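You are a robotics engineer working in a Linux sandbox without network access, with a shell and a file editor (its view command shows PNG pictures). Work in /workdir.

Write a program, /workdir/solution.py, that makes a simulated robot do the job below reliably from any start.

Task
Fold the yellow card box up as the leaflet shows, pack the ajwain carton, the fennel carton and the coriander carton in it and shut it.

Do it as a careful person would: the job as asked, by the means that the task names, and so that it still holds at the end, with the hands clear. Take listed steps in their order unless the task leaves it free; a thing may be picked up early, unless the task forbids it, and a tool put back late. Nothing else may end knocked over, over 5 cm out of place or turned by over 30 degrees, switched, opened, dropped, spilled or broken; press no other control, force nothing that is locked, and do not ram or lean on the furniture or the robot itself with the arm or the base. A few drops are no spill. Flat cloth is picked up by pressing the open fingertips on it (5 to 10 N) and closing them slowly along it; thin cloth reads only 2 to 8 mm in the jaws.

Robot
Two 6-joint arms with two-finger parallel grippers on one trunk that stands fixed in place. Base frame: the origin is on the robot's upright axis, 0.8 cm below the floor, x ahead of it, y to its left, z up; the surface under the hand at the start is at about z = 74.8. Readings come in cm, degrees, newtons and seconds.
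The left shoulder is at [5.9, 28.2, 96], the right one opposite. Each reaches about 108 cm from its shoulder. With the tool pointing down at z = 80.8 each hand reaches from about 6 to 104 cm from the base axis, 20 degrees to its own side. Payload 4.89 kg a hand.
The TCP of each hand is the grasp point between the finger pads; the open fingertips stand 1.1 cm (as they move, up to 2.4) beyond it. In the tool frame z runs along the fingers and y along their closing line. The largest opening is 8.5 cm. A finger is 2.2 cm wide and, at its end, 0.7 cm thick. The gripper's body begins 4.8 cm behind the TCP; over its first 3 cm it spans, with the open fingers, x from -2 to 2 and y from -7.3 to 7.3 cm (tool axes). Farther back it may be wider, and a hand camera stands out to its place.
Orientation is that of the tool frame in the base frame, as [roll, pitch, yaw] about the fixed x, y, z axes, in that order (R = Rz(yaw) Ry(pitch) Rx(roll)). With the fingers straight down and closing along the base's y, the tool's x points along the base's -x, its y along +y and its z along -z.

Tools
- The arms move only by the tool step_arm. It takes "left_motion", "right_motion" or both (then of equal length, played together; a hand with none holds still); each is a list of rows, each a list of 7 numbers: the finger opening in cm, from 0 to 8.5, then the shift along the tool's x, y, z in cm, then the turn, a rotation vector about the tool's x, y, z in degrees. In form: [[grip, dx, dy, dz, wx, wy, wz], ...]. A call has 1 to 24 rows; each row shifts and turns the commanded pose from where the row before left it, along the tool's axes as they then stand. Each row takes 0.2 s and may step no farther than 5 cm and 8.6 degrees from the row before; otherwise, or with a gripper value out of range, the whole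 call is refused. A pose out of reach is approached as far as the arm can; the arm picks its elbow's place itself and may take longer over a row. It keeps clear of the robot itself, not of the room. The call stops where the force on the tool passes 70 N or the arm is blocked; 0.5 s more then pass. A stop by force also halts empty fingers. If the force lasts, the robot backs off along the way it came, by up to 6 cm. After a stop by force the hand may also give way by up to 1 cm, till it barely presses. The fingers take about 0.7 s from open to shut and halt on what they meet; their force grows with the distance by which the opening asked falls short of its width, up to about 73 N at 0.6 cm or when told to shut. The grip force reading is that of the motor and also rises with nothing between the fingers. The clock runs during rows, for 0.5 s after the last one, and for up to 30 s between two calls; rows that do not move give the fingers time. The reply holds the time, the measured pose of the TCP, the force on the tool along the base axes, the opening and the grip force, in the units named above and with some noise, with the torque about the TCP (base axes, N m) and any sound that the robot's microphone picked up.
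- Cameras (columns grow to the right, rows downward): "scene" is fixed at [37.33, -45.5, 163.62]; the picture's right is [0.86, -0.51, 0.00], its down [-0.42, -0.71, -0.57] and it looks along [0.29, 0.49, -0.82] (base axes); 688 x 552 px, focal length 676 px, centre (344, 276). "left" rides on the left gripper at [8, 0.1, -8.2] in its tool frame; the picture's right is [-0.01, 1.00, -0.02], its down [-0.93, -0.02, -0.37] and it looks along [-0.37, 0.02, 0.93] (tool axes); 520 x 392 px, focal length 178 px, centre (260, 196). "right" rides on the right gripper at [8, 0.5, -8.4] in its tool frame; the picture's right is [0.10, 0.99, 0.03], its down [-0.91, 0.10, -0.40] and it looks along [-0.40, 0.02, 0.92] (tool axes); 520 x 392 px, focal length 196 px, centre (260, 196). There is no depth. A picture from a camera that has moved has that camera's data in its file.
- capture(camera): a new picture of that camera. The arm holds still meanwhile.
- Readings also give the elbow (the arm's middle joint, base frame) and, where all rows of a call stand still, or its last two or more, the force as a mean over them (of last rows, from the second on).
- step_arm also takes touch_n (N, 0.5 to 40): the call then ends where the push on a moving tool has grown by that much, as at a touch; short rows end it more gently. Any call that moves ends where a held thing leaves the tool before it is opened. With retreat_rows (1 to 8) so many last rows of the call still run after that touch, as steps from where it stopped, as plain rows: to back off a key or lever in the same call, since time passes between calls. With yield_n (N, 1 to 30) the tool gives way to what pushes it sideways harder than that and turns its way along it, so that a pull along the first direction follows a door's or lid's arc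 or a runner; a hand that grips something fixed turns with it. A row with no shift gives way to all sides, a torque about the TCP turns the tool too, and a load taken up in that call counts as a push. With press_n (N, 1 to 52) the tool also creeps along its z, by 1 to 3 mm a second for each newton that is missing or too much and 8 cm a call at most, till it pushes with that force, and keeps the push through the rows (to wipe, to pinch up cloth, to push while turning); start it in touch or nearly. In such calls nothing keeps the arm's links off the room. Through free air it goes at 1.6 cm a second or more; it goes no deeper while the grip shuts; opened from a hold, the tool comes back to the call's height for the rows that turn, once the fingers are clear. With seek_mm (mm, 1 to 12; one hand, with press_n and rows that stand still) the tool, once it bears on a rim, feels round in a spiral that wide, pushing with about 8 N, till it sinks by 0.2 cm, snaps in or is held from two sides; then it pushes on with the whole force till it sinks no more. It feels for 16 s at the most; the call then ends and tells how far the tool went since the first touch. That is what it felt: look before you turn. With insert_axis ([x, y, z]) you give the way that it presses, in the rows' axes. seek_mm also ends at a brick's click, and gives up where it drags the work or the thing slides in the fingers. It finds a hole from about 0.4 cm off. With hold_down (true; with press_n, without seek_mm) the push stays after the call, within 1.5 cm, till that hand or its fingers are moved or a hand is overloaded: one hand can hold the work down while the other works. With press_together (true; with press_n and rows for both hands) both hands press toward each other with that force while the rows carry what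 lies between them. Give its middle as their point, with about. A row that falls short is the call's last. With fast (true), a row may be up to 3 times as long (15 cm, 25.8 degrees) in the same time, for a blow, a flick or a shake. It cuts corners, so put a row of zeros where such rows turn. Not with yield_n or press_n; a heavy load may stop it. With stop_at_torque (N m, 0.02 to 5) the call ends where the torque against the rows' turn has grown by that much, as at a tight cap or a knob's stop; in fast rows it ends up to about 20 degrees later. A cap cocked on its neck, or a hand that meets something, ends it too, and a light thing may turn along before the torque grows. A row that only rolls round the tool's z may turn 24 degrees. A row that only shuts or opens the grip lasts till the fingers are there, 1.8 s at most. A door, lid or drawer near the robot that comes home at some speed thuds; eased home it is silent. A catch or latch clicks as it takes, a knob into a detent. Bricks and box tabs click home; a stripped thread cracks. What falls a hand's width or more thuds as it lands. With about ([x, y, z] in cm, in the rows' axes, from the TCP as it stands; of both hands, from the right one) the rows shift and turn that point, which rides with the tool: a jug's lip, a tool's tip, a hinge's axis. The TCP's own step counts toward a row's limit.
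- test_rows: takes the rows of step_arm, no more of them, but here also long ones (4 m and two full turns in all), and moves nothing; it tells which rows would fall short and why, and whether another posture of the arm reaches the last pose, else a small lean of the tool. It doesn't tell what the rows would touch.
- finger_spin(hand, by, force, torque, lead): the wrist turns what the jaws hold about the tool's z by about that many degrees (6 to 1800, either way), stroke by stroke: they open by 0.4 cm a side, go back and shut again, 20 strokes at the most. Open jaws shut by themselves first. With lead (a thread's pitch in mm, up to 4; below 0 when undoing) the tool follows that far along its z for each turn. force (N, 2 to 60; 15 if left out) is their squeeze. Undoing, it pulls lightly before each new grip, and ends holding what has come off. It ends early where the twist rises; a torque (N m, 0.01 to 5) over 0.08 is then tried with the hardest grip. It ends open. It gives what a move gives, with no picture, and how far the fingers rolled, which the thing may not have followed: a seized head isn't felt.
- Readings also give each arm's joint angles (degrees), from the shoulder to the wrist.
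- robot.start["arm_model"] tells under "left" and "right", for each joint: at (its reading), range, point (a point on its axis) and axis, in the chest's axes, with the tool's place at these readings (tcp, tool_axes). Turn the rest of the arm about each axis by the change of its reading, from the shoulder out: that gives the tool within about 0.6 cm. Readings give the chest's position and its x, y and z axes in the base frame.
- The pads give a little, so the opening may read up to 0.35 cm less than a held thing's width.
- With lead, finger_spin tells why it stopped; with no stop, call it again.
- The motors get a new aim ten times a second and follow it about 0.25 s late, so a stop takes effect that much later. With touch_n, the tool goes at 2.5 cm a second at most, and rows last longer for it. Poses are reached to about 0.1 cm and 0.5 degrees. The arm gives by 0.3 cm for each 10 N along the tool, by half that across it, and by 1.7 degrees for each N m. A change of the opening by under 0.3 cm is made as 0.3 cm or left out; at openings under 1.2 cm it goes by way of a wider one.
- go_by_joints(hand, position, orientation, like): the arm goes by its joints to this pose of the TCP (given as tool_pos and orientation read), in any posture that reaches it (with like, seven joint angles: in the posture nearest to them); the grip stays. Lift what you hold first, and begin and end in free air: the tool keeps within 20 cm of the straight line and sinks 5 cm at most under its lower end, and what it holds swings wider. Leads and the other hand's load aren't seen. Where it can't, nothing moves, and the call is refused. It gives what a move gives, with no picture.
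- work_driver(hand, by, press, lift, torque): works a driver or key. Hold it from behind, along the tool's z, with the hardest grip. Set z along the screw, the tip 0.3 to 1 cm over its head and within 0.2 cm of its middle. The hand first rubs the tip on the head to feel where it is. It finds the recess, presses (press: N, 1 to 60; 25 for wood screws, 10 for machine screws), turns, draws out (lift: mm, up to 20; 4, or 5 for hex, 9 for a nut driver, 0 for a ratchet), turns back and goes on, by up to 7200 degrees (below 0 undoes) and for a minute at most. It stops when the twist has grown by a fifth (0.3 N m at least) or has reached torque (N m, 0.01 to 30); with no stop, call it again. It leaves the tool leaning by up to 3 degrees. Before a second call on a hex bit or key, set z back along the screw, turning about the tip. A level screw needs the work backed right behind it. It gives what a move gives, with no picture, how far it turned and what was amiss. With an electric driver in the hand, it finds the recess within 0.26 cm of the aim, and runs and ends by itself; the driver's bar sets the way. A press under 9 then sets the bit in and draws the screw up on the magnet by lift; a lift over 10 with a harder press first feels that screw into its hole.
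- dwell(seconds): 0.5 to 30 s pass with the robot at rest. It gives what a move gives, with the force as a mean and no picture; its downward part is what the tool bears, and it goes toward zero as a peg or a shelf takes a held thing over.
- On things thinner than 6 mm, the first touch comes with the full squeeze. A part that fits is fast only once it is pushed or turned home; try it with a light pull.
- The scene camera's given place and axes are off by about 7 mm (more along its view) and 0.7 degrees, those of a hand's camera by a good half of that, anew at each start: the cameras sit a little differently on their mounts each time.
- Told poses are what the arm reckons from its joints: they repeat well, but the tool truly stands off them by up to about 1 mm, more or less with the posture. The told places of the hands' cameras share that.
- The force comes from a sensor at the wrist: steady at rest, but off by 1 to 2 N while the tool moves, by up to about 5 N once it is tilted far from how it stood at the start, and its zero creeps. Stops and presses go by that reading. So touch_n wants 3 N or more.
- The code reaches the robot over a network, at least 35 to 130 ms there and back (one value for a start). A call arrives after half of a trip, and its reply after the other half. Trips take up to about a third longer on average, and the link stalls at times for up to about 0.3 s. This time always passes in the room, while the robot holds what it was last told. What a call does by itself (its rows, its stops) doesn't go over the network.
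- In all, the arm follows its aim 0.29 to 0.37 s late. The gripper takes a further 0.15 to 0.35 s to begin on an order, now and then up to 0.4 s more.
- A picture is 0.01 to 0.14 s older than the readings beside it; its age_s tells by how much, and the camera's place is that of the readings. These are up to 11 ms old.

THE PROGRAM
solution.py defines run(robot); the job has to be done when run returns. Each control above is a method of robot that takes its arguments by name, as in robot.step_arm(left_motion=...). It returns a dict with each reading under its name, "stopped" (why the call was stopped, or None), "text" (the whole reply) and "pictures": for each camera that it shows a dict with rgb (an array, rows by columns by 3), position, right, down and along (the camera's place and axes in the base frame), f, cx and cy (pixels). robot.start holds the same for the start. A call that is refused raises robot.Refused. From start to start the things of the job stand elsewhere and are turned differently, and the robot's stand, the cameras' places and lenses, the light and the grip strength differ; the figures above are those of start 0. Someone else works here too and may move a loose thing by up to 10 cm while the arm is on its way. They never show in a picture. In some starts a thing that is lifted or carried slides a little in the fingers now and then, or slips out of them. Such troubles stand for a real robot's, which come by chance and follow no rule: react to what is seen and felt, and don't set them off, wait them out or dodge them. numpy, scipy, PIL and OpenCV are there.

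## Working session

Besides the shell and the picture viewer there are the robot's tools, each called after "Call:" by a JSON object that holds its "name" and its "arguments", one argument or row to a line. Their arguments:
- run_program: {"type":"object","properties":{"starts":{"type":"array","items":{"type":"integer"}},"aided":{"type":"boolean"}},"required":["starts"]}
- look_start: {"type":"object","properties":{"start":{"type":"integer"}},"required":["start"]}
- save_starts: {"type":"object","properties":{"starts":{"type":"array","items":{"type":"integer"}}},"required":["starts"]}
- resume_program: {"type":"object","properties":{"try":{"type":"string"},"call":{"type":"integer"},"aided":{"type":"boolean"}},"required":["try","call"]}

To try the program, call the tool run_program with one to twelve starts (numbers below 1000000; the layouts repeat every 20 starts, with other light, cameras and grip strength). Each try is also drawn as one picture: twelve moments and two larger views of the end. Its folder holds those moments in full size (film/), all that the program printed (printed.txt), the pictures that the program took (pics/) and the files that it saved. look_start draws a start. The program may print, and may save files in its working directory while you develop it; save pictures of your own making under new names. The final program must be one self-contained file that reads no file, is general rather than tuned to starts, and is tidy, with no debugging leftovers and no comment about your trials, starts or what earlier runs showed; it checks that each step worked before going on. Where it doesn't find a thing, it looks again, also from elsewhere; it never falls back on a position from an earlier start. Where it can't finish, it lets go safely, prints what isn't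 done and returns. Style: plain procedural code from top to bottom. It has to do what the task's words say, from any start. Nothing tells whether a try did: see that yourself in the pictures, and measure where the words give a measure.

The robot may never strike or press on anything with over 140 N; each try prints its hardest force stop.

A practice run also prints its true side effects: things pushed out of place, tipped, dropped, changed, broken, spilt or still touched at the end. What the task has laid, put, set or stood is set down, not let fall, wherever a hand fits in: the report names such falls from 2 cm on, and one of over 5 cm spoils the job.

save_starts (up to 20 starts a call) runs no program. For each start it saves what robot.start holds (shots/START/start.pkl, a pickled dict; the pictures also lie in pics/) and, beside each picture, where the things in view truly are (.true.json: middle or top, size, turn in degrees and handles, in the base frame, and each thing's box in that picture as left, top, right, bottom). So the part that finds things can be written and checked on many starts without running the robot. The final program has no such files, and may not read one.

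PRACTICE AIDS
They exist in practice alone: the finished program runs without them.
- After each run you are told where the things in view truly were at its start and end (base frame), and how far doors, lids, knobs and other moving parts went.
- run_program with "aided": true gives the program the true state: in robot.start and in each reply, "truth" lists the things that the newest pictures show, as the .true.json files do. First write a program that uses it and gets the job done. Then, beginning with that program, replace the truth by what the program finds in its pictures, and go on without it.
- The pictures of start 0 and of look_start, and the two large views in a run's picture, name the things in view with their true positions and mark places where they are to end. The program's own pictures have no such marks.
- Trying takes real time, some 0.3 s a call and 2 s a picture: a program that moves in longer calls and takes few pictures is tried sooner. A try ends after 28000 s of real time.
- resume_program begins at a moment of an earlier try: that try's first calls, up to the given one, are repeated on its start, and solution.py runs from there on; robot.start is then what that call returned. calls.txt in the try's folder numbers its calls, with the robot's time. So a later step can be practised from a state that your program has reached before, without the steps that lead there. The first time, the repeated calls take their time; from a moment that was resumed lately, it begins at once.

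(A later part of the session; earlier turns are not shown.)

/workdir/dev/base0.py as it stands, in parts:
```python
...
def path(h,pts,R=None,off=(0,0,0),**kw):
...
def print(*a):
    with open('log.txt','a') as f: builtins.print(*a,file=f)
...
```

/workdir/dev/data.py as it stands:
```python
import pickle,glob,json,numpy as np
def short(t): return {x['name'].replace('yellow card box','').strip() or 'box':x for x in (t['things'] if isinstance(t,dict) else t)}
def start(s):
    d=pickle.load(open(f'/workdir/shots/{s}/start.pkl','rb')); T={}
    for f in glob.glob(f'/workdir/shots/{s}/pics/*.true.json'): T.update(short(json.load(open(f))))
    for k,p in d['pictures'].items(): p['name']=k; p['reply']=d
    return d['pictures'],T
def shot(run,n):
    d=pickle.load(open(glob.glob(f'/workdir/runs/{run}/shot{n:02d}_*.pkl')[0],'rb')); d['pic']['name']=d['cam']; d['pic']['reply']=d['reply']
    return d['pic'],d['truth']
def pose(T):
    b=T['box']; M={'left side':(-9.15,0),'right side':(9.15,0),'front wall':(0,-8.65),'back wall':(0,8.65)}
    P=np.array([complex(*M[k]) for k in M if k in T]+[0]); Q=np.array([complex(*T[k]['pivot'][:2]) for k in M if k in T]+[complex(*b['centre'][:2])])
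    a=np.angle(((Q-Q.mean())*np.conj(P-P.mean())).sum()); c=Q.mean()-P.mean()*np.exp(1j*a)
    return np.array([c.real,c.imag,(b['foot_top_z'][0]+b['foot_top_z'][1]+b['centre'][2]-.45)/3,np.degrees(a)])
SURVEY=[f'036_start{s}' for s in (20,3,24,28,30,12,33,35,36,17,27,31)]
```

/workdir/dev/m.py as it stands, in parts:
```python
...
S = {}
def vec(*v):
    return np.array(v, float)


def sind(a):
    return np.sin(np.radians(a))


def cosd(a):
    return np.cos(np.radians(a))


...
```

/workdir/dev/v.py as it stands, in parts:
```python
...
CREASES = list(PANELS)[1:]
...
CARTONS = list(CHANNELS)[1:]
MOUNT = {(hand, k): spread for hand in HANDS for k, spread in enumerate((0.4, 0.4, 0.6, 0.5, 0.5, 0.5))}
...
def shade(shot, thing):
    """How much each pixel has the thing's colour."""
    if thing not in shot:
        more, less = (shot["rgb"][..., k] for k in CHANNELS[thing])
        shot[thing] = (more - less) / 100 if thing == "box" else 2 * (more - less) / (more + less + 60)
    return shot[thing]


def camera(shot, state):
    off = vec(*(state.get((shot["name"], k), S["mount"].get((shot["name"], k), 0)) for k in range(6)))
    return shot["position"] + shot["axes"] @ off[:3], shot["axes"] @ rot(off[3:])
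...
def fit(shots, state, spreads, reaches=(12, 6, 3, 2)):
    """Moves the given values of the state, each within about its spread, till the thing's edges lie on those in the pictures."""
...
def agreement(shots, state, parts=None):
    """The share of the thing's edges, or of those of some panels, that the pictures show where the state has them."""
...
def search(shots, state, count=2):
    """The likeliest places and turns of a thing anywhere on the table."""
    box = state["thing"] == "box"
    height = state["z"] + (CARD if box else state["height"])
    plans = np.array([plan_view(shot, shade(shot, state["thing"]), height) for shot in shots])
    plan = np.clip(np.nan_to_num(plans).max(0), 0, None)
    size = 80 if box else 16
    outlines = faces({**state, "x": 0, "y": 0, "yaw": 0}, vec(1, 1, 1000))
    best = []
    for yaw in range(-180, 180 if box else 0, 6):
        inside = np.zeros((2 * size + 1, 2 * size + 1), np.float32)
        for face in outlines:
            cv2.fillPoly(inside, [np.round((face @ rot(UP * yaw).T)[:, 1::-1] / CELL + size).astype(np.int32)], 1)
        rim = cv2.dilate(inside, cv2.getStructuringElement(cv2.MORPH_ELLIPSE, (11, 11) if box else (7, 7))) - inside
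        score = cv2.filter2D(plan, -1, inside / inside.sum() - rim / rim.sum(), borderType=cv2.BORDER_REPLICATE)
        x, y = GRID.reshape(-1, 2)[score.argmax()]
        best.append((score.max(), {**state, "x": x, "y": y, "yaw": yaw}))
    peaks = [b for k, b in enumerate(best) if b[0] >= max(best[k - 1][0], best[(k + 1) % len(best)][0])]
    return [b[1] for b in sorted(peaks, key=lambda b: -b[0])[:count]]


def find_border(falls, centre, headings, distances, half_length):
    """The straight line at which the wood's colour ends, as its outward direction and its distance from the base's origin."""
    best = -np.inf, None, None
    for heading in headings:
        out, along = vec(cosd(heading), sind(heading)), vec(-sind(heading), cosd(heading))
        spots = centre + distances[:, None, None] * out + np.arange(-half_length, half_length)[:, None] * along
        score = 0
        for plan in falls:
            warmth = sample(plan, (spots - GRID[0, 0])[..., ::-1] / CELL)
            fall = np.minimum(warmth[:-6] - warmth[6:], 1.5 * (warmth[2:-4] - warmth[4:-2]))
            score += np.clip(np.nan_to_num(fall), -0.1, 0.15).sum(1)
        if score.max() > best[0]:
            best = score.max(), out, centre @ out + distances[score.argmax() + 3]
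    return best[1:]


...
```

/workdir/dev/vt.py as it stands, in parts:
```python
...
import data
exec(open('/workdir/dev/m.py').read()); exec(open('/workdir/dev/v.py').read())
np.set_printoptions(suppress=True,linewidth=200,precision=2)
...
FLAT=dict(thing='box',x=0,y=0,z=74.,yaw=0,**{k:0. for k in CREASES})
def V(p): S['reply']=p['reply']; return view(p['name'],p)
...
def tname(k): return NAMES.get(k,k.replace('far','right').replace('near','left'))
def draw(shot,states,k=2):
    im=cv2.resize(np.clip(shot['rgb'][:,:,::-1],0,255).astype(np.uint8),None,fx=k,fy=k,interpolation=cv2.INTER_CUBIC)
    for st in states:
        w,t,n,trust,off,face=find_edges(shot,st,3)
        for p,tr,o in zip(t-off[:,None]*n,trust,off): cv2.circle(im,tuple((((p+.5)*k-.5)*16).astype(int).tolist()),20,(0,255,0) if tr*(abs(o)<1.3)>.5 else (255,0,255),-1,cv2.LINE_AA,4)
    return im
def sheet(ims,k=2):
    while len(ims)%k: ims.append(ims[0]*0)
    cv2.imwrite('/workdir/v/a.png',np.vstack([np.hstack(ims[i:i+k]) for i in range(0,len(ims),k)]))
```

View /workdir/v/a.png

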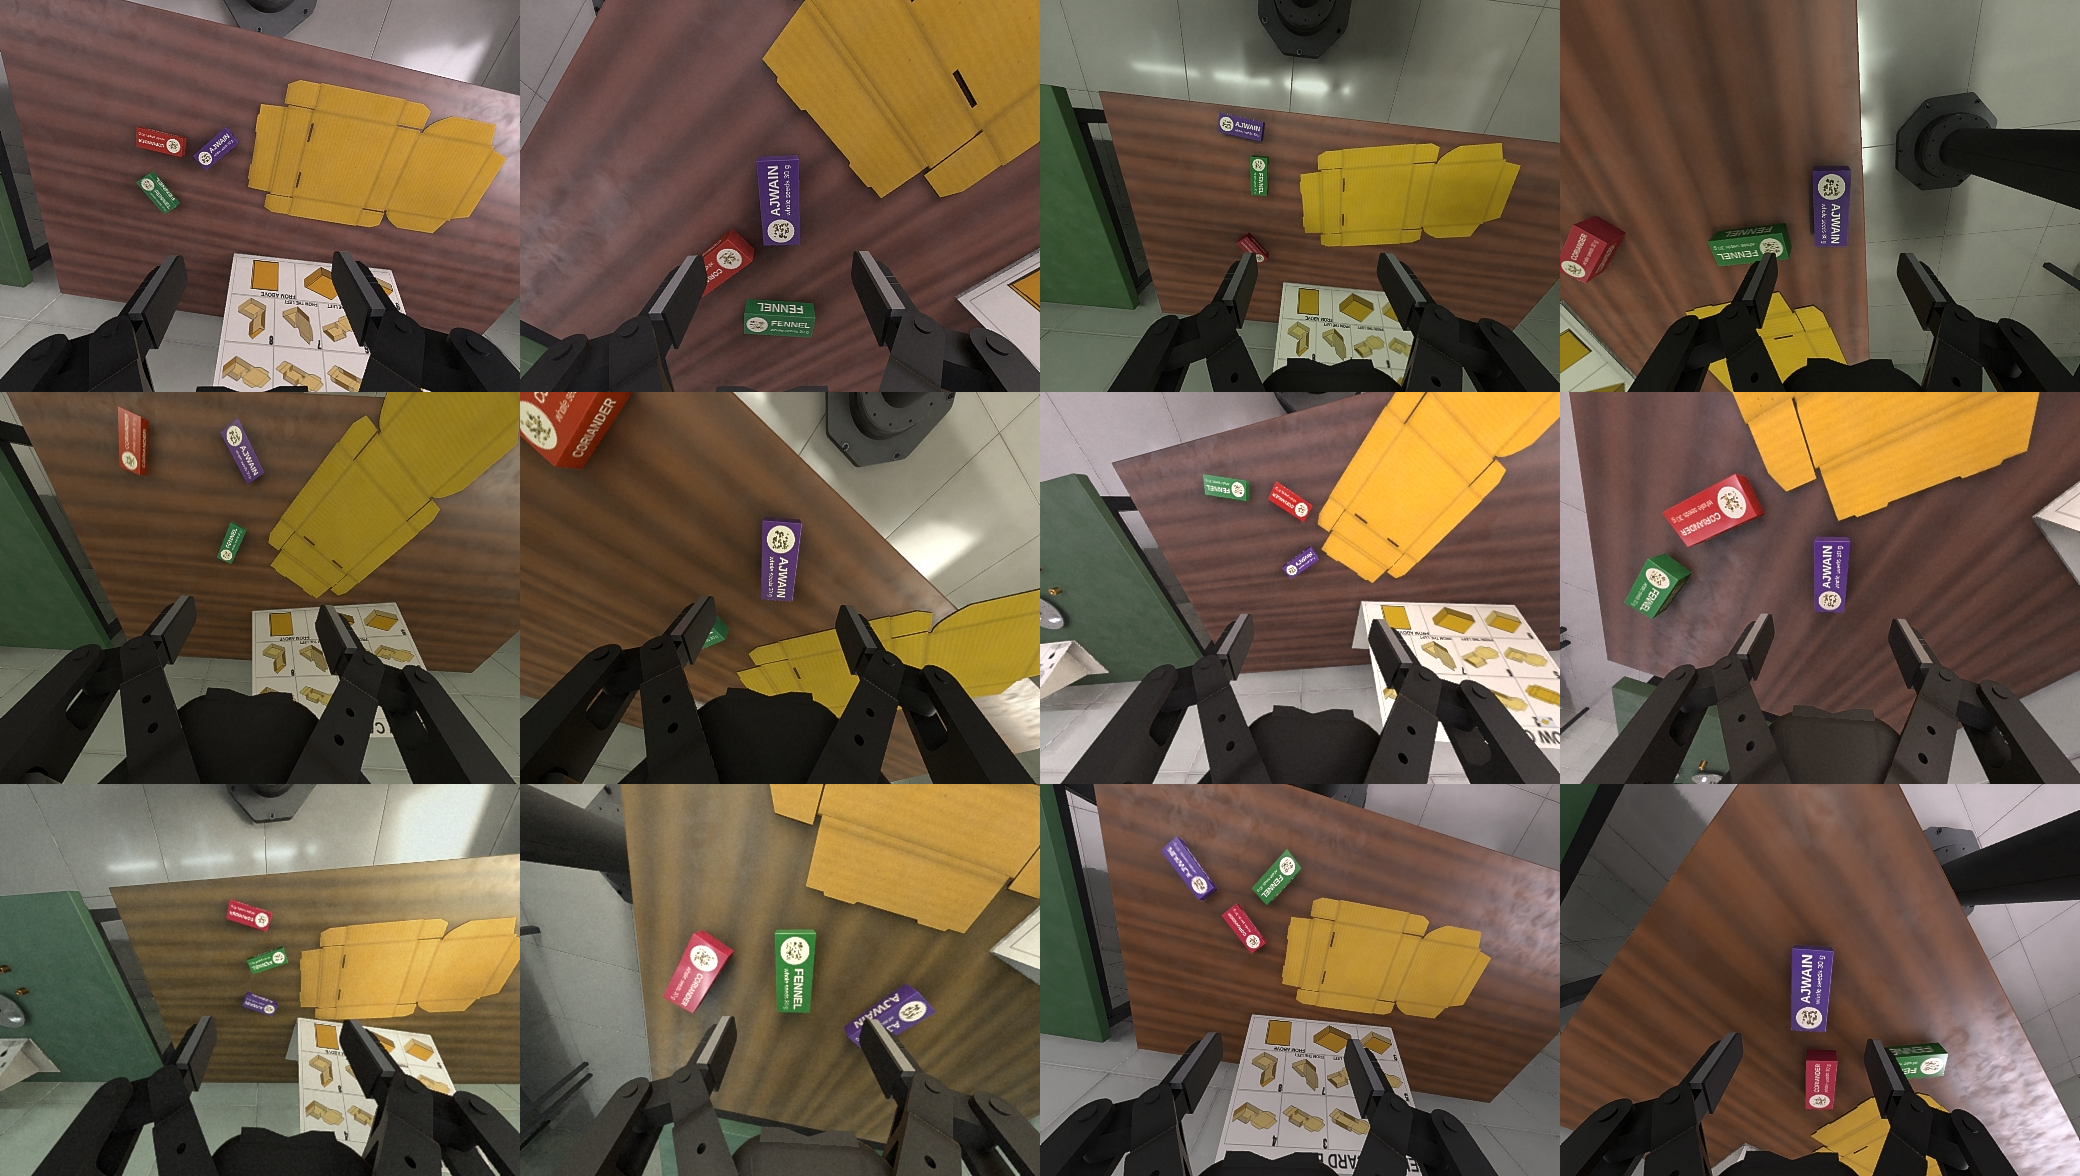

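```bash
cd /workdir && python3 - <<'EOF'
s=open('dev/v.py').read()
s=s.replace("plan = np.clip(np.nan_to_num(plans).max(0), 0, None)","plan = np.clip(np.nansum(plans, 0) / np.maximum(np.isfinite(plans).sum(0), 1), 0, None)")
open('dev/v.py','w').write(s)
EOF
cat > dev/t4.py <<'EOF'
exec(open('/workdir/dev/vt.py').read())
import pickle; cal=pickle.load(open('/workdir/dev/cal.pkl','rb'))
ims=[]
def find_carton(shots,c):
    tries=[]
    for g in search(shots,c,1):
        for d in (-1.6,0,1.6):
            tries.append(fit(shots,{**g,'x':g['x']+d*cosd(g['yaw']),'y':g['y']+d*sind(g['yaw'])},dict(x=1,y=1,yaw=8),(8,4,2)))
    b=max(tries,key=lambda t:agreement(shots,t))
    return fit(shots,b,dict(x=1,y=1,yaw=6,length=.6,width=.3,height=.15),(4,3,2))
E=lambda c,u,sh:vec(c['x']-u['centre'][0],c['y']-u['centre'][1],(c['yaw']-u['yaw']+90)%180-90,c['length']-u['size'][0],c['width']-u['size'][1],c['height']-u['size'][2],agreement(sh,c))
for r in data.SURVEY:
    S['mount'],s1=cal[r]; D=[data.shot(r,n) for n in range(1,11)]; sh=[V(p) for p,T in D]; T=D[0][1]; t=time.time()
    for p,TT in D[1:6]: T=T|TT
    out=[]; use=[sh[1],sh[3],sh[5]]; near=None
    for k in CARTONS:
        c=find_carton(use,dict(thing=k,z=s1['z'],length=9.6,width=4,height=2.2)); u=T[k+' carton']; out+=[E(c,u,use)[[0,1,2,4,6]]]
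        if np.linalg.norm(vec(*u['centre'][:2])-vec(*D[6][0]['reply']['right_tool_pos'][:2]))<1: near=k
    c=find_carton(sh[6:7],dict(thing=near,z=s1['z'],length=9.6,width=4,height=2.2)); u=D[6][1][near+' carton']
    print(r[9:],*out,E(c,u,sh[6:7]),vec(*u['size']),f'{time.time()-t:.1f}')
EOF
python3 dev/t4.py
```

```text
20 [-0.02  0.12 -0.3   0.14  0.74] [-0.01  0.08  0.26  0.13  0.85] [0.01 0.02 0.01 0.2  0.81] [ 0.62 -0.77 -0.1   0.7   0.06 -0.01  0.72] [8.9 3.8 2.2] 0.7
3 [ 0.06  0.09 -0.19  0.1   0.83] [0.06 0.14 0.34 0.1  0.88] [ 0.14  0.21 -1.48  0.1   0.86] [-0.07  0.27  0.22  0.1   0.07 -0.2   0.9 ] [9.5 4.  2.4] 0.6
24 [ 0.08 -0.03 -0.62  0.25  0.9 ] [ 0.13 -0.04 -0.11  0.21  0.88] [ 0.08  0.02 -0.3   0.22  0.83] [ 0.18  0.08 -0.32  0.13  0.17 -0.12  0.9 ] [9.1 3.8 2.3] 0.6
28 [0.04 0.01 0.88 0.44 0.86] [ 0.01 -0.03 -0.41  0.25  0.89] [ 0.06  0.14 -0.69  0.34  0.78] [ 0.7  -0.74  0.76  0.7   0.21 -0.21  0.67] [8.9 3.7 2.4] 0.6
30 [ 0.16 -0.09  1.24  0.08  0.84] [ 0.13  0.06 -1.13 -0.12  0.77] [0.08 0.04 0.25 0.13 0.77] [ 0.27 -0.07  0.22  0.08 -0.02  0.11  0.92] [9.6 4.1 2.1] 0.6
12 [ 0.32 -0.05 -0.05 -0.31  0.61] [-0.15  0.11  0.05 -0.01  0.66] [-0.34 -0.24 -0.2   0.03  0.67] [ 0.3   0.11 -0.27 -0.63 -0.3   0.1   0.56] [10.3  4.3  2.1] 0.6
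33 [-0.07 -0.02 -0.22  0.15  0.88] [-0.17  0.   -0.21  0.08  0.81] [ 0.04  0.05 -1.19  0.16  0.73] [-0.05  0.1  -0.09 -0.05  0.07 -0.08  0.92] [9.7 4.1 2.3] 0.6
35 [ 0.04  0.24 -0.26  0.19  0.88] [-0.06  0.29  0.27  0.26  0.81] [ 0.08  0.21 -0.63  0.13  0.8 ] [ 0.19  0.18  0.22 -0.13  0.09 -0.02  0.88] [9.4 3.9 2.2] 0.6
36 [-0.1  -0.03  0.02  0.2   0.8 ] [-0.33  0.16 -0.49  0.09  0.71] [-0.15  0.18 -1.77  0.21  0.67] [ 0.84  0.22 -0.64  0.5   0.16  0.1   0.73] [9.1 3.8 2.1] 0.6
17 [-0.06  0.01  0.5   0.2   0.89] [0.01 0.03 0.2  0.17 0.8 ] [-0.04  0.04  0.26  0.28  0.88] [-0.12  0.27  0.2   0.3   0.12  0.    0.78] [9.3 3.9 2.2] 0.6
27 [ 0.53  0.03  0.58 -0.05  0.73] [ 0.18  0.11  0.31 -0.16  0.81] [ 0.17  0.11  0.58 -0.09  0.76] [-0.09  0.02  0.46 -0.6  -0.01  0.12  0.7 ] [10.2  4.3  2.1] 0.6
31 [ 0.03 -0.01  0.68  0.18  0.74] [-0.    0.06  0.08  0.11  0.86] [  1.26  -4.12 -23.31   0.2    0.08] [-0.2  -0.1  -0.33  0.5   0.1  -0.11  0.71] [9.1 3.8 2.3] 0.6
```

```bash
cd /workdir && python3 - <<'EOF'
s=open('dev/v.py').read()
s=s.replace('''    """How much each pixel has the thing's colour."""''','''    """How much each pixel has the thing's colour; the white print on a carton is filled in."""''')
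s=s.replace('''        shot[thing] = (more - less) / 100 if thing == "box" else 2 * (more - less) / (more + less + 60)
''','''        shot[thing] = (more - less) / 100
        if thing != "box":
            size = int(np.clip(2 * shot["f"] / (shot["position"][2] - S["box"]["z"]), 5, 30)) * 2 + 1
            patch = cv2.getStructuringElement(cv2.MORPH_ELLIPSE, (size, size))
            shot[thing] = cv2.morphologyEx(2 * (more - less) / (more + less + 60), cv2.MORPH_CLOSE, patch)
''')
open('dev/v.py','w').write(s)
s=open('dev/t4.py').read()
s=s.replace("out=[]; use","S['box']=s1; out=[]; use").replace("    print(r[9:]","    ims.append(draw(sh[6],[c],3)[330:830,600:1000])\n    print(r[9:]")+"sheet(ims,6)\n"
open('dev/t4.py','w').write(s)
EOF
python3 dev/t4.py
```

```text
20 [-0.03  0.14 -0.2   0.12  0.76] [-0.01  0.07  0.03  0.09  0.87] [0.   0.01 0.06 0.14 0.81] [-0.05  0.17 -0.34  0.7   0.05 -0.01  0.67] [8.9 3.8 2.2] 0.7
3 [0.06 0.09 0.09 0.1  0.83] [0.07 0.14 0.42 0.09 0.9 ] [ 0.11  0.15 -0.72  0.05  0.88] [-0.07  0.27  0.24  0.09  0.06 -0.2   0.92] [9.5 4.  2.4] 0.7
24 [ 0.09 -0.03 -0.47  0.24  0.93] [-0.13  0.07 -0.22  0.21  0.78] [ 0.04  0.02 -0.34  0.19  0.89] [ 0.34  0.19 -0.34  0.5   0.16 -0.1   0.78] [9.1 3.8 2.3] 0.7
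28 [-0.04  0.13  1.02  0.39  0.89] [ 0.01 -0.01 -0.15  0.23  0.88] [ 0.01  0.06 -0.55  0.31  0.84] [ 0.71 -0.75  0.8   0.7   0.21 -0.21  0.67] [8.9 3.7 2.4] 0.7
30 [ 0.16 -0.09  0.94  0.06  0.87] [ 0.12  0.05 -1.02 -0.14  0.72] [ 0.06 -0.02 -0.04  0.11  0.77] [ 0.28 -0.07  0.23  0.07 -0.02  0.11  0.92] [9.6 4.1 2.1] 0.7
12 [ 0.31 -0.04  0.01 -0.29  0.62] [-0.13  0.09  0.18 -0.02  0.65] [ 0.    0.02 -0.72  0.02  0.77] [ 0.22  0.06 -0.22 -0.81 -0.3   0.09  0.56] [10.3  4.3  2.1] 0.7
33 [-0.05  0.05  0.06  0.07  0.84] [-0.17  0.   -0.21  0.08  0.83] [ 0.    0.05 -0.36  0.12  0.77] [-0.05  0.1  -0.06 -0.06  0.05 -0.09  0.88] [9.7 4.1 2.3] 0.7
35 [0.01 0.25 0.69 0.16 0.89] [-0.06  0.3   0.07  0.24  0.74] [ 0.13  0.24 -0.39  0.14  0.79] [ 0.18  0.18  0.23 -0.14  0.08 -0.02  0.92] [9.4 3.9 2.2] 0.7
36 [-0.19 -0.04 -0.41  0.18  0.82] [-0.45  0.18 -0.61  0.1   0.62] [-0.12  0.1  -0.79  0.11  0.79] [ 0.87  0.22 -0.66  0.5   0.16  0.1   0.71] [9.1 3.8 2.1] 0.7
17 [-0.03  0.05  0.61  0.18  0.81] [0.02 0.02 0.3  0.14 0.84] [-0.04  0.05  0.12  0.27  0.91] [-0.12  0.28  0.15  0.3   0.11  0.    0.76] [9.3 3.9 2.2] 0.7
27 [ 0.13 -0.08  0.16 -0.12  0.85] [ 0.18  0.09  0.36 -0.17  0.81] [ 0.2   0.07  0.23 -0.07  0.8 ] [ 0.13  0.06  0.39 -0.2  -0.01  0.14  0.91] [10.2  4.3  2.1] 0.7
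31 [ 0.   -0.02  0.32  0.16  0.75] [-0.05 -0.05 -0.1   0.09  0.82] [  1.35   1.17 -25.36   0.2    0.09] [-0.2  -0.1  -0.32  0.5   0.1  -0.11  0.71] [9.1 3.8 2.3] 0.7
```

View /workdir/v/a.png

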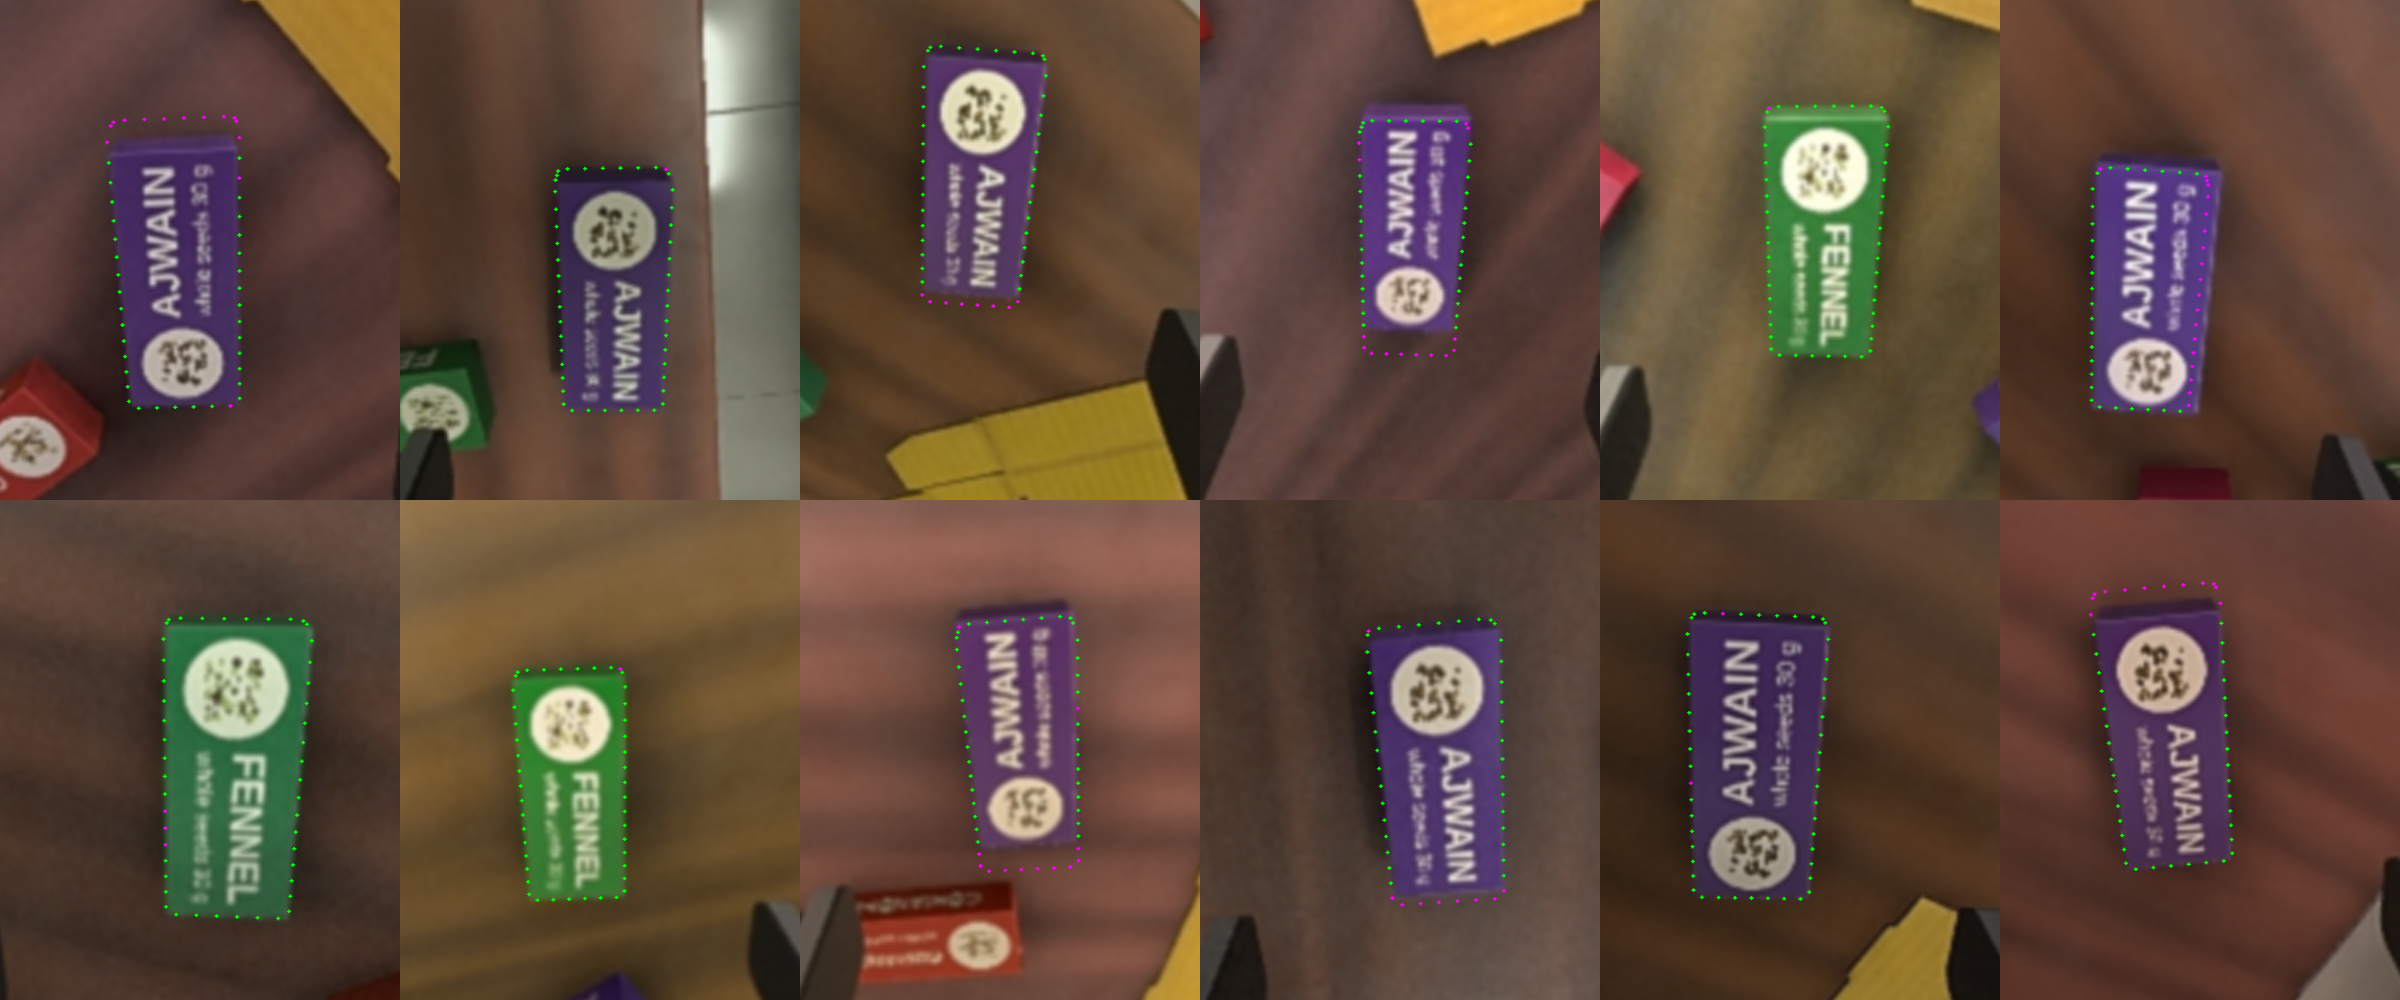

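```bash
cd /workdir && python3 - <<'EOF'
s=open('dev/t4.py').read()
s=s.replace("dict(x=1,y=1,yaw=8),(8,4,2))","dict(x=1,y=1,yaw=8,length=.6,width=.3,height=.1),(12,10,6,3,2))").replace("return fit(shots,b,dict(x=1,y=1,yaw=6,length=.6,width=.3,height=.15),(4,3,2))","return b")
s=s.replace("sheet(ims,6)","c=find_carton(use,dict(thing='coriander',z=s1['z'],length=9.6,width=4,height=2.2)); sheet([draw(u,[c],1) for u in use]+[np.dstack([np.clip(shade(u,'coriander')*250,0,255).astype(np.uint8)]*3) for u in use],3)")
open('dev/t4.py','w').write(s)
EOF
python3 dev/t4.py
```

```text
20 [-0.06  0.17  0.07  0.12  0.74] [0.02 0.09 0.22 0.07 0.9 ] [ 0.02  0.06 -0.3   0.13  0.82] [ 0.13 -0.08 -0.46  0.16  0.05 -0.01  0.9 ] [8.9 3.8 2.2] 0.8
3 [0.06 0.07 0.15 0.11 0.83] [0.08 0.13 0.43 0.09 0.9 ] [ 0.08  0.13 -0.65  0.05  0.9 ] [-0.07  0.27  0.26  0.09  0.06 -0.2   0.92] [9.5 4.  2.4] 0.7
24 [ 0.1  -0.03 -0.65  0.24  0.93] [ 0.11 -0.04 -0.41  0.21  0.87] [ 0.07  0.02 -0.34  0.19  0.88] [ 0.17  0.07 -0.47  0.1   0.16 -0.11  0.92] [9.1 3.8 2.3] 0.7
28 [-0.05  0.13  1.19  0.4   0.9 ] [ 0.01  0.   -0.04  0.22  0.88] [-0.02  0.01 -0.28  0.31  0.84] [ 0.15 -0.04  0.53  0.29  0.19 -0.21  0.86] [8.9 3.7 2.4] 0.8
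30 [ 0.15 -0.11  1.28  0.07  0.87] [ 0.1   0.14 -0.81 -0.16  0.72] [ 0.07  0.08 -0.17  0.13  0.86] [ 0.28 -0.08  0.19  0.09 -0.02  0.1   0.94] [9.6 4.1 2.1] 0.7
12 [-0.06 -0.07 -0.23  0.02  0.89] [ 0.03 -0.07  0.23 -0.04  0.74] [ 0.01  0.02 -0.69  0.01  0.79] [-0.06  0.08 -0.49 -0.48  0.02  0.11  0.66] [10.3  4.3  2.1] 0.8
33 [-0.03  0.05  0.16  0.07  0.85] [-0.17  0.   -0.    0.08  0.84] [-0.07 -0.05 -0.25  0.11  0.79] [-0.05  0.11 -0.03 -0.05  0.06 -0.1   0.88] [9.7 4.1 2.3] 0.8
35 [-0.01  0.26  0.82  0.16  0.91] [0.14 0.28 0.11 0.23 0.81] [ 0.12  0.23 -0.64  0.13  0.8 ] [ 0.17  0.18  0.22 -0.14  0.08 -0.01  0.9 ] [9.4 3.9 2.2] 0.7
36 [-0.09 -0.03 -0.38  0.19  0.84] [ 0.03  0.13 -0.5   0.11  0.83] [-0.13  0.05 -0.71  0.14  0.77] [ 0.09  0.09 -0.66 -0.    0.16  0.09  0.88] [9.1 3.8 2.1] 0.7
17 [-0.04  0.02  0.5   0.18  0.81] [-0.01  0.02  0.62  0.17  0.87] [-0.02  0.07 -0.11  0.27  0.92] [-0.16  0.1   0.2  -0.02  0.11 -0.01  0.9 ] [9.3 3.9 2.2] 0.7
27 [0.17 0.01 0.04 0.04 0.91] [ 0.2   0.05  0.44 -0.15  0.82] [ 0.2   0.06  0.1  -0.05  0.82] [ 0.16  0.07  0.41 -0.19 -0.    0.11  0.92] [10.2  4.3  2.1] 0.7
31 [ 0.01 -0.01  0.52  0.15  0.77] [-0.01  0.06 -0.47  0.09  0.86] [  1.1   -1.92 -24.45   0.17   0.08] [ 0.03  0.01 -0.25  0.03  0.1  -0.11  0.9 ] [9.1 3.8 2.3] 0.7
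```

View /workdir/v/a.png

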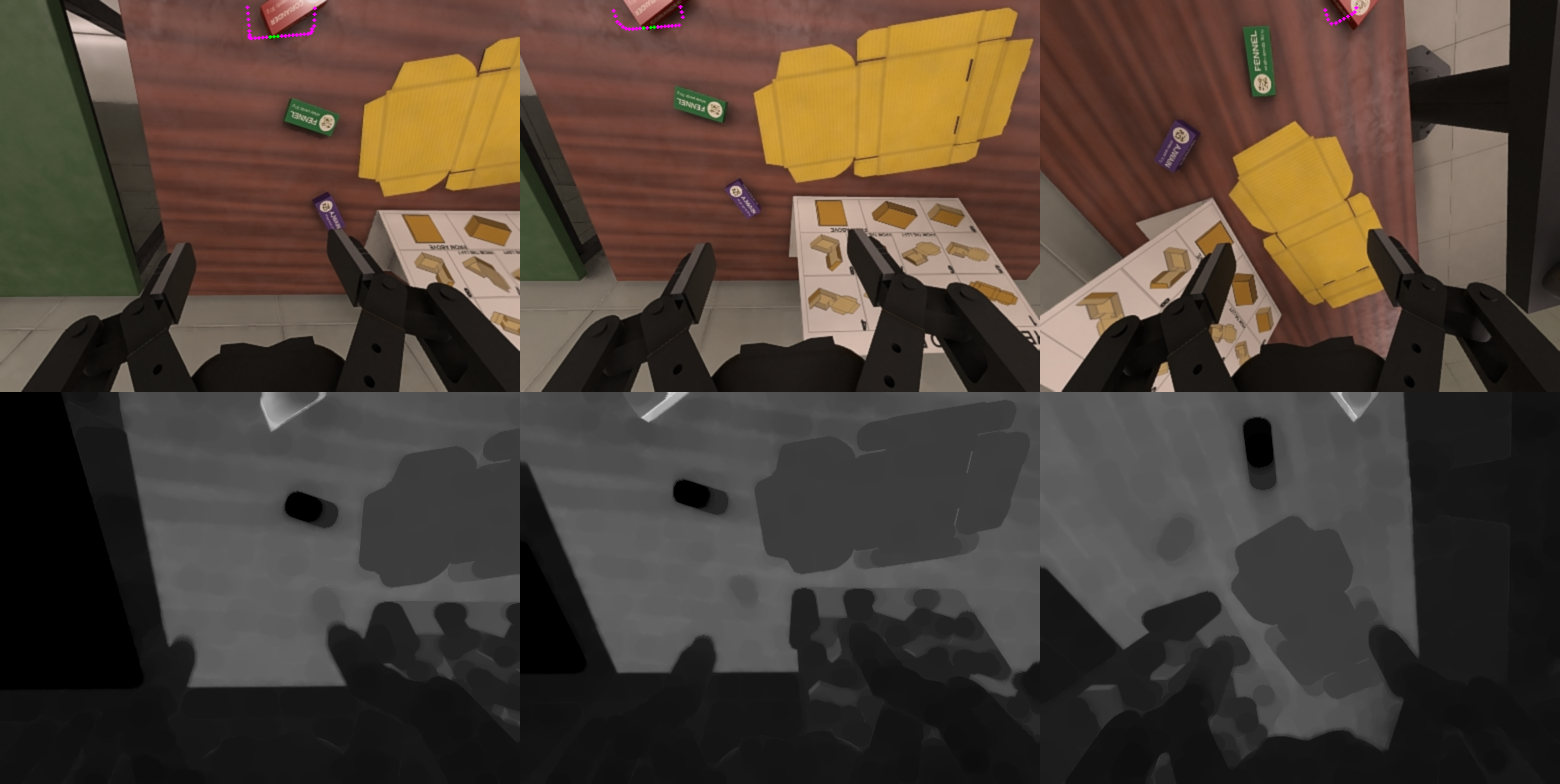

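```bash
cd /workdir
python3 - <<'EOF'
import sys; sys.path.insert(0,'dev')
import data,numpy as np
np.set_printoptions(suppress=True,linewidth=200,precision=1)
P,T=data.start(0)
print(P['left']['reply']['arm_model']['left']['point'],P['left']['reply']['arm_model']['right']['point'])
print([k for k in T if 'now' not in T[k]])
for k in T:
    if 'now' not in T[k] and 'carton' not in k: print(T[k])
for s in range(20):
    P,T=data.start(s)
    L=[v for k,v in T.items() if 'leaf' in k]
    print(s,data.pose(T)[[0,1,3]],[(round(T[k]['centre'][0]),round(T[k]['centre'][1]),round(T[k]['yaw'])) for k in sorted(T) if k.endswith('carton') and 'goal' not in k],[(l['centre'],l['size'],l['yaw']) for l in L])
EOF
```

```text
[[6.0, 42.0, 0.0], [5.88, 28.2, 0.0], [5.88, 28.2, 0.0], [18.9, 41.19, 40.49], [56.52, 40.87, 29.49], [56.42, 28.17, 29.49], [66.41, 28.08, 19.49]] [[6.0, -42.0, 0.0], [8.74, -28.48, 0.0], [8.74, -28.48, 0.0], [17.84, -43.69, 40.79], [55.85, -51.4, 35.11], [58.37, -38.95, 35.11], [68.17, -40.94, 25.11]]
['box', 'ajwain carton', 'inside', 'fennel carton', 'coriander carton']
{'name': 'yellow card box', 'centre': [68.0, 10.9, 74.9], 'size': [18.3, 17.3, 0.3], 'yaw': -12.0, 'tilt': 0, 'foot_top_z': [74.8, 75.1], 'box': [124, 117, 222, 222]}
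{'name': 'yellow card box inside', 'top': [68.0, 11.0, 75.1], 'size': [15.6, 13.6], 'yaw': -12.0}
0 [ 68.   10.9 -12. ] [(64, -15, 126), (62, -26, -106), (73, -29, 29)] []
1 [62.5  1.1 -3.4] [(61, -36, -145), (75, -26, 135), (52, -33, 45)] []
2 [67.1  8.4  4.3] [(86, -13, -97), (71, -16, -121), (56, -16, -95)] []
3 [75.7 17.5  3.6] [(57, -15, 77), (90, -16, -146), (68, -12, -6)] []
4 [65.1 18.  57. ] [(53, -7, 34), (53, -28, 162), (71, -9, 157)] []
5 [65.2 32.5 -7.3] [(54, 7, -105), (88, -1, -56), (59, -6, 87)] [([96.0, 45.1, 86.4], [42.0, 19.3, 26.5], -81.0)]
6 [66.5  5.5 -4.3] [(66, -24, -17), (76, -17, 58), (48, -15, -10)] []
7 [ 68.3   8.  -17.1] [(50, -16, -168), (65, -33, -177), (57, -43, -62)] []
8 [57.6 18.3 58.2] [(72, -4, 128), (59, -6, -120), (56, -20, -97)] [([93.5, 34.9, 86.8], [42.0, 19.3, 26.5], -89.0)]
9 [ 74.2  10.8 -10. ] [(58, -15, -170), (67, -30, 61), (84, -27, -15)] []
10 [77.3 27.3  5. ] [(86, -3, -112), (62, -5, -107), (72, -1, -70)] []
11 [  60.5   13.1 -176.6] [(77, -26, 26), (41, -34, -66), (57, -31, -112)] []
12 [68.6  8.8 -5.3] [(51, -30, -144), (62, -20, -142), (51, -12, -44)] []
13 [ 60.9  25.9 -23.9] [(85, -7, 125), (71, 4, -126), (62, -10, 26)] [([96.3, 38.7, 87.4], [42.0, 19.3, 26.5], -76.0)]
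14 [  64.7   20.2 -126.5] [(80, -26, -37), (92, -24, 90), (75, -18, -168)] []
15 [68.  23.  35.9] [(88, -13, -62), (75, -29, 58), (74, -11, -6)] []
16 [78.1 31.7 -5. ] [(66, 4, -170), (76, 1, -79), (75, -16, 174)] []
17 [72.4 -8.7 -8.2] [(61, -46, 78), (51, -46, 51), (51, -30, 80)] []
18 [73.4  5.9  7.9] [(78, -23, -96), (56, -17, 94), (65, -25, 29)] []
19 [75.6 23.  -5. ] [(82, -4, 104), (76, -16, 98), (60, -16, 53)] []
```

```bash
cd /workdir && python3 - <<'EOF'
import sys; sys.path.insert(0,'dev')
import data,numpy as np,cv2
ims=[]
for s in range(20):
    P,T=data.start(s); im=cv2.resize(P['scene']['rgb'][:,:,::-1],None,fx=.58,fy=.58,interpolation=cv2.INTER_AREA); cv2.putText(im,str(s),(5,25),0,.8,(0,0,255),2); ims.append(im)
cv2.imwrite('v/a.png',np.vstack([np.hstack(ims[k:k+5]) for k in range(0,20,5)]))
EOF
```

```text
(no output)
```

View /workdir/v/a.png

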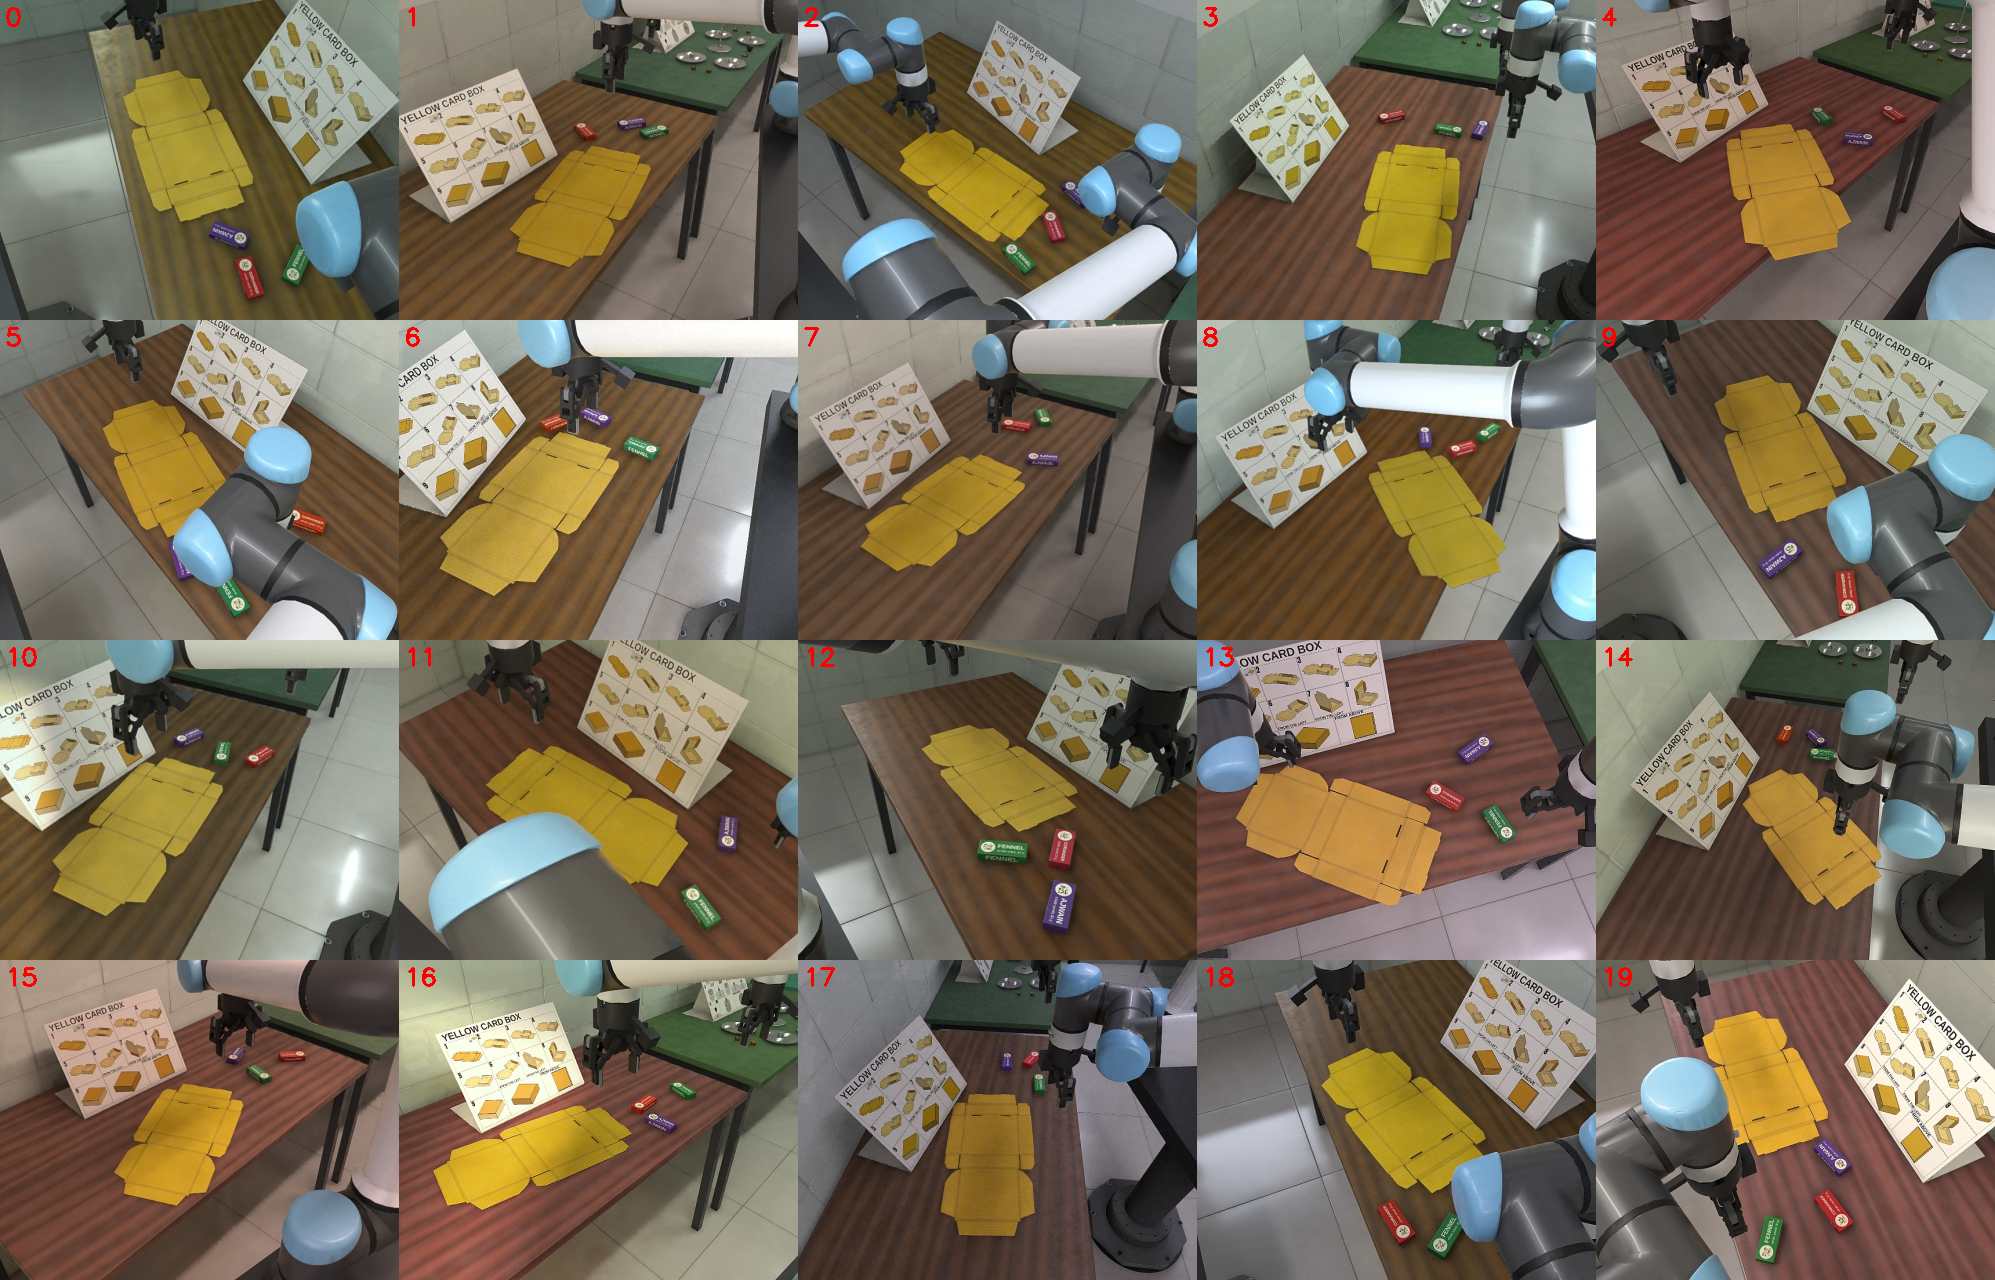

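```bash
cd /workdir && cat > dev/t5.py <<'EOF'
exec(open('/workdir/dev/vt.py').read())
import glob,pickle,os
L=[]
for f in sorted(glob.glob('/workdir/runs/0[0-3]*_start0/shot*_[lr]*.pkl')):
    r=f.split('/')[-2]; n=int(os.path.basename(f)[4:6]); p,T=data.shot(r,n)
    if 'box' not in T or T['box']['tilt'] or int(r[:3])>34: continue
    miss=[k for k in CREASES if tname(k) not in T]
    if len(miss)>1 or (miss and miss[0] not in('flap',)): continue
    x,y,z,yaw=data.pose(T); st=dict(FLAT,x=x,y=y,z=74.78,yaw=yaw,**{k:T[tname(k)]['now'] for k in CREASES if tname(k) in T})
    L.append((r[:3],n,V(p),st))
print(len(L))
for it in range(4):
    for r,n,sh,st in L[::2]:
        s=fit([sh],st,{k:v*.25/(1+2*it) for k,v in MOUNT.items() if k[0]==sh['name']},(8//(it+1)+1,))
        S['mount'].update({k:s[k] for k in MOUNT if k in s})
    print(vec(*S['mount'].values()))
pickle.dump((S['mount'],L),open('/workdir/dev/folded.pkl','wb'))
for r,n,sh,st in L: print(r,n,sh['name'][0],f'{agreement([sh],st):.2f}',' '.join(f'{st[k]:.0f}' for k in CREASES),end=' || ')
EOF
python3 -c "
import sys; sys.path.insert(0,'dev'); import data; print(list(data.start(0)[1]))"; time python3 dev/t5.py
```

```text
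['box', 'ajwain carton', 'inside', 'fennel carton', 'coriander carton', 'lid', 'back wall', 'left lid wing', 'left back ear', 'lid flap', 'right lid wing', 'right back ear', 'left side', 'right side', 'front wall', 'left front ear']
0
[0. 0. 0. 0. 0. 0. 0. 0. 0. 0. 0. 0.]
[0. 0. 0. 0. 0. 0. 0. 0. 0. 0. 0. 0.]
[0. 0. 0. 0. 0. 0. 0. 0. 0. 0. 0. 0.]
[0. 0. 0. 0. 0. 0. 0. 0. 0. 0. 0. 0.]
real	0m0.374s
user	0m0.461s
sys	0m0.071s
```

```bash
cd /workdir && python3 - <<'EOF'
import sys,glob,pickle,collections; sys.path.insert(0,'dev'); import data
C=collections.Counter(); N=collections.Counter()
for f in sorted(glob.glob('/workdir/runs/0[0-3]*_start0/shot*.pkl')):
    d=pickle.load(open(f,'rb')); C.update(list(d['truth'])); N[d['cam']]+=1
print(C,N)
EOF
```

```text
Counter({'box': 229, 'fennel carton': 228, 'left side': 227, 'wall top': 226, 'right side': 225, 'right back ear': 221, 'back wall': 217, 'left back ear': 215, 'coriander carton': 210, 'front wall': 208, 'ajwain carton': 204, 'lid': 201, 'inner wall': 197, 'inside': 195, 'right lid wing': 163, 'left lid wing': 139, 'lid flap': 130, 'left front ear': 117, 'right front ear': 90, 'leaflet': 41}) Counter({'right': 98, 'left': 72, 'scene': 62})
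```

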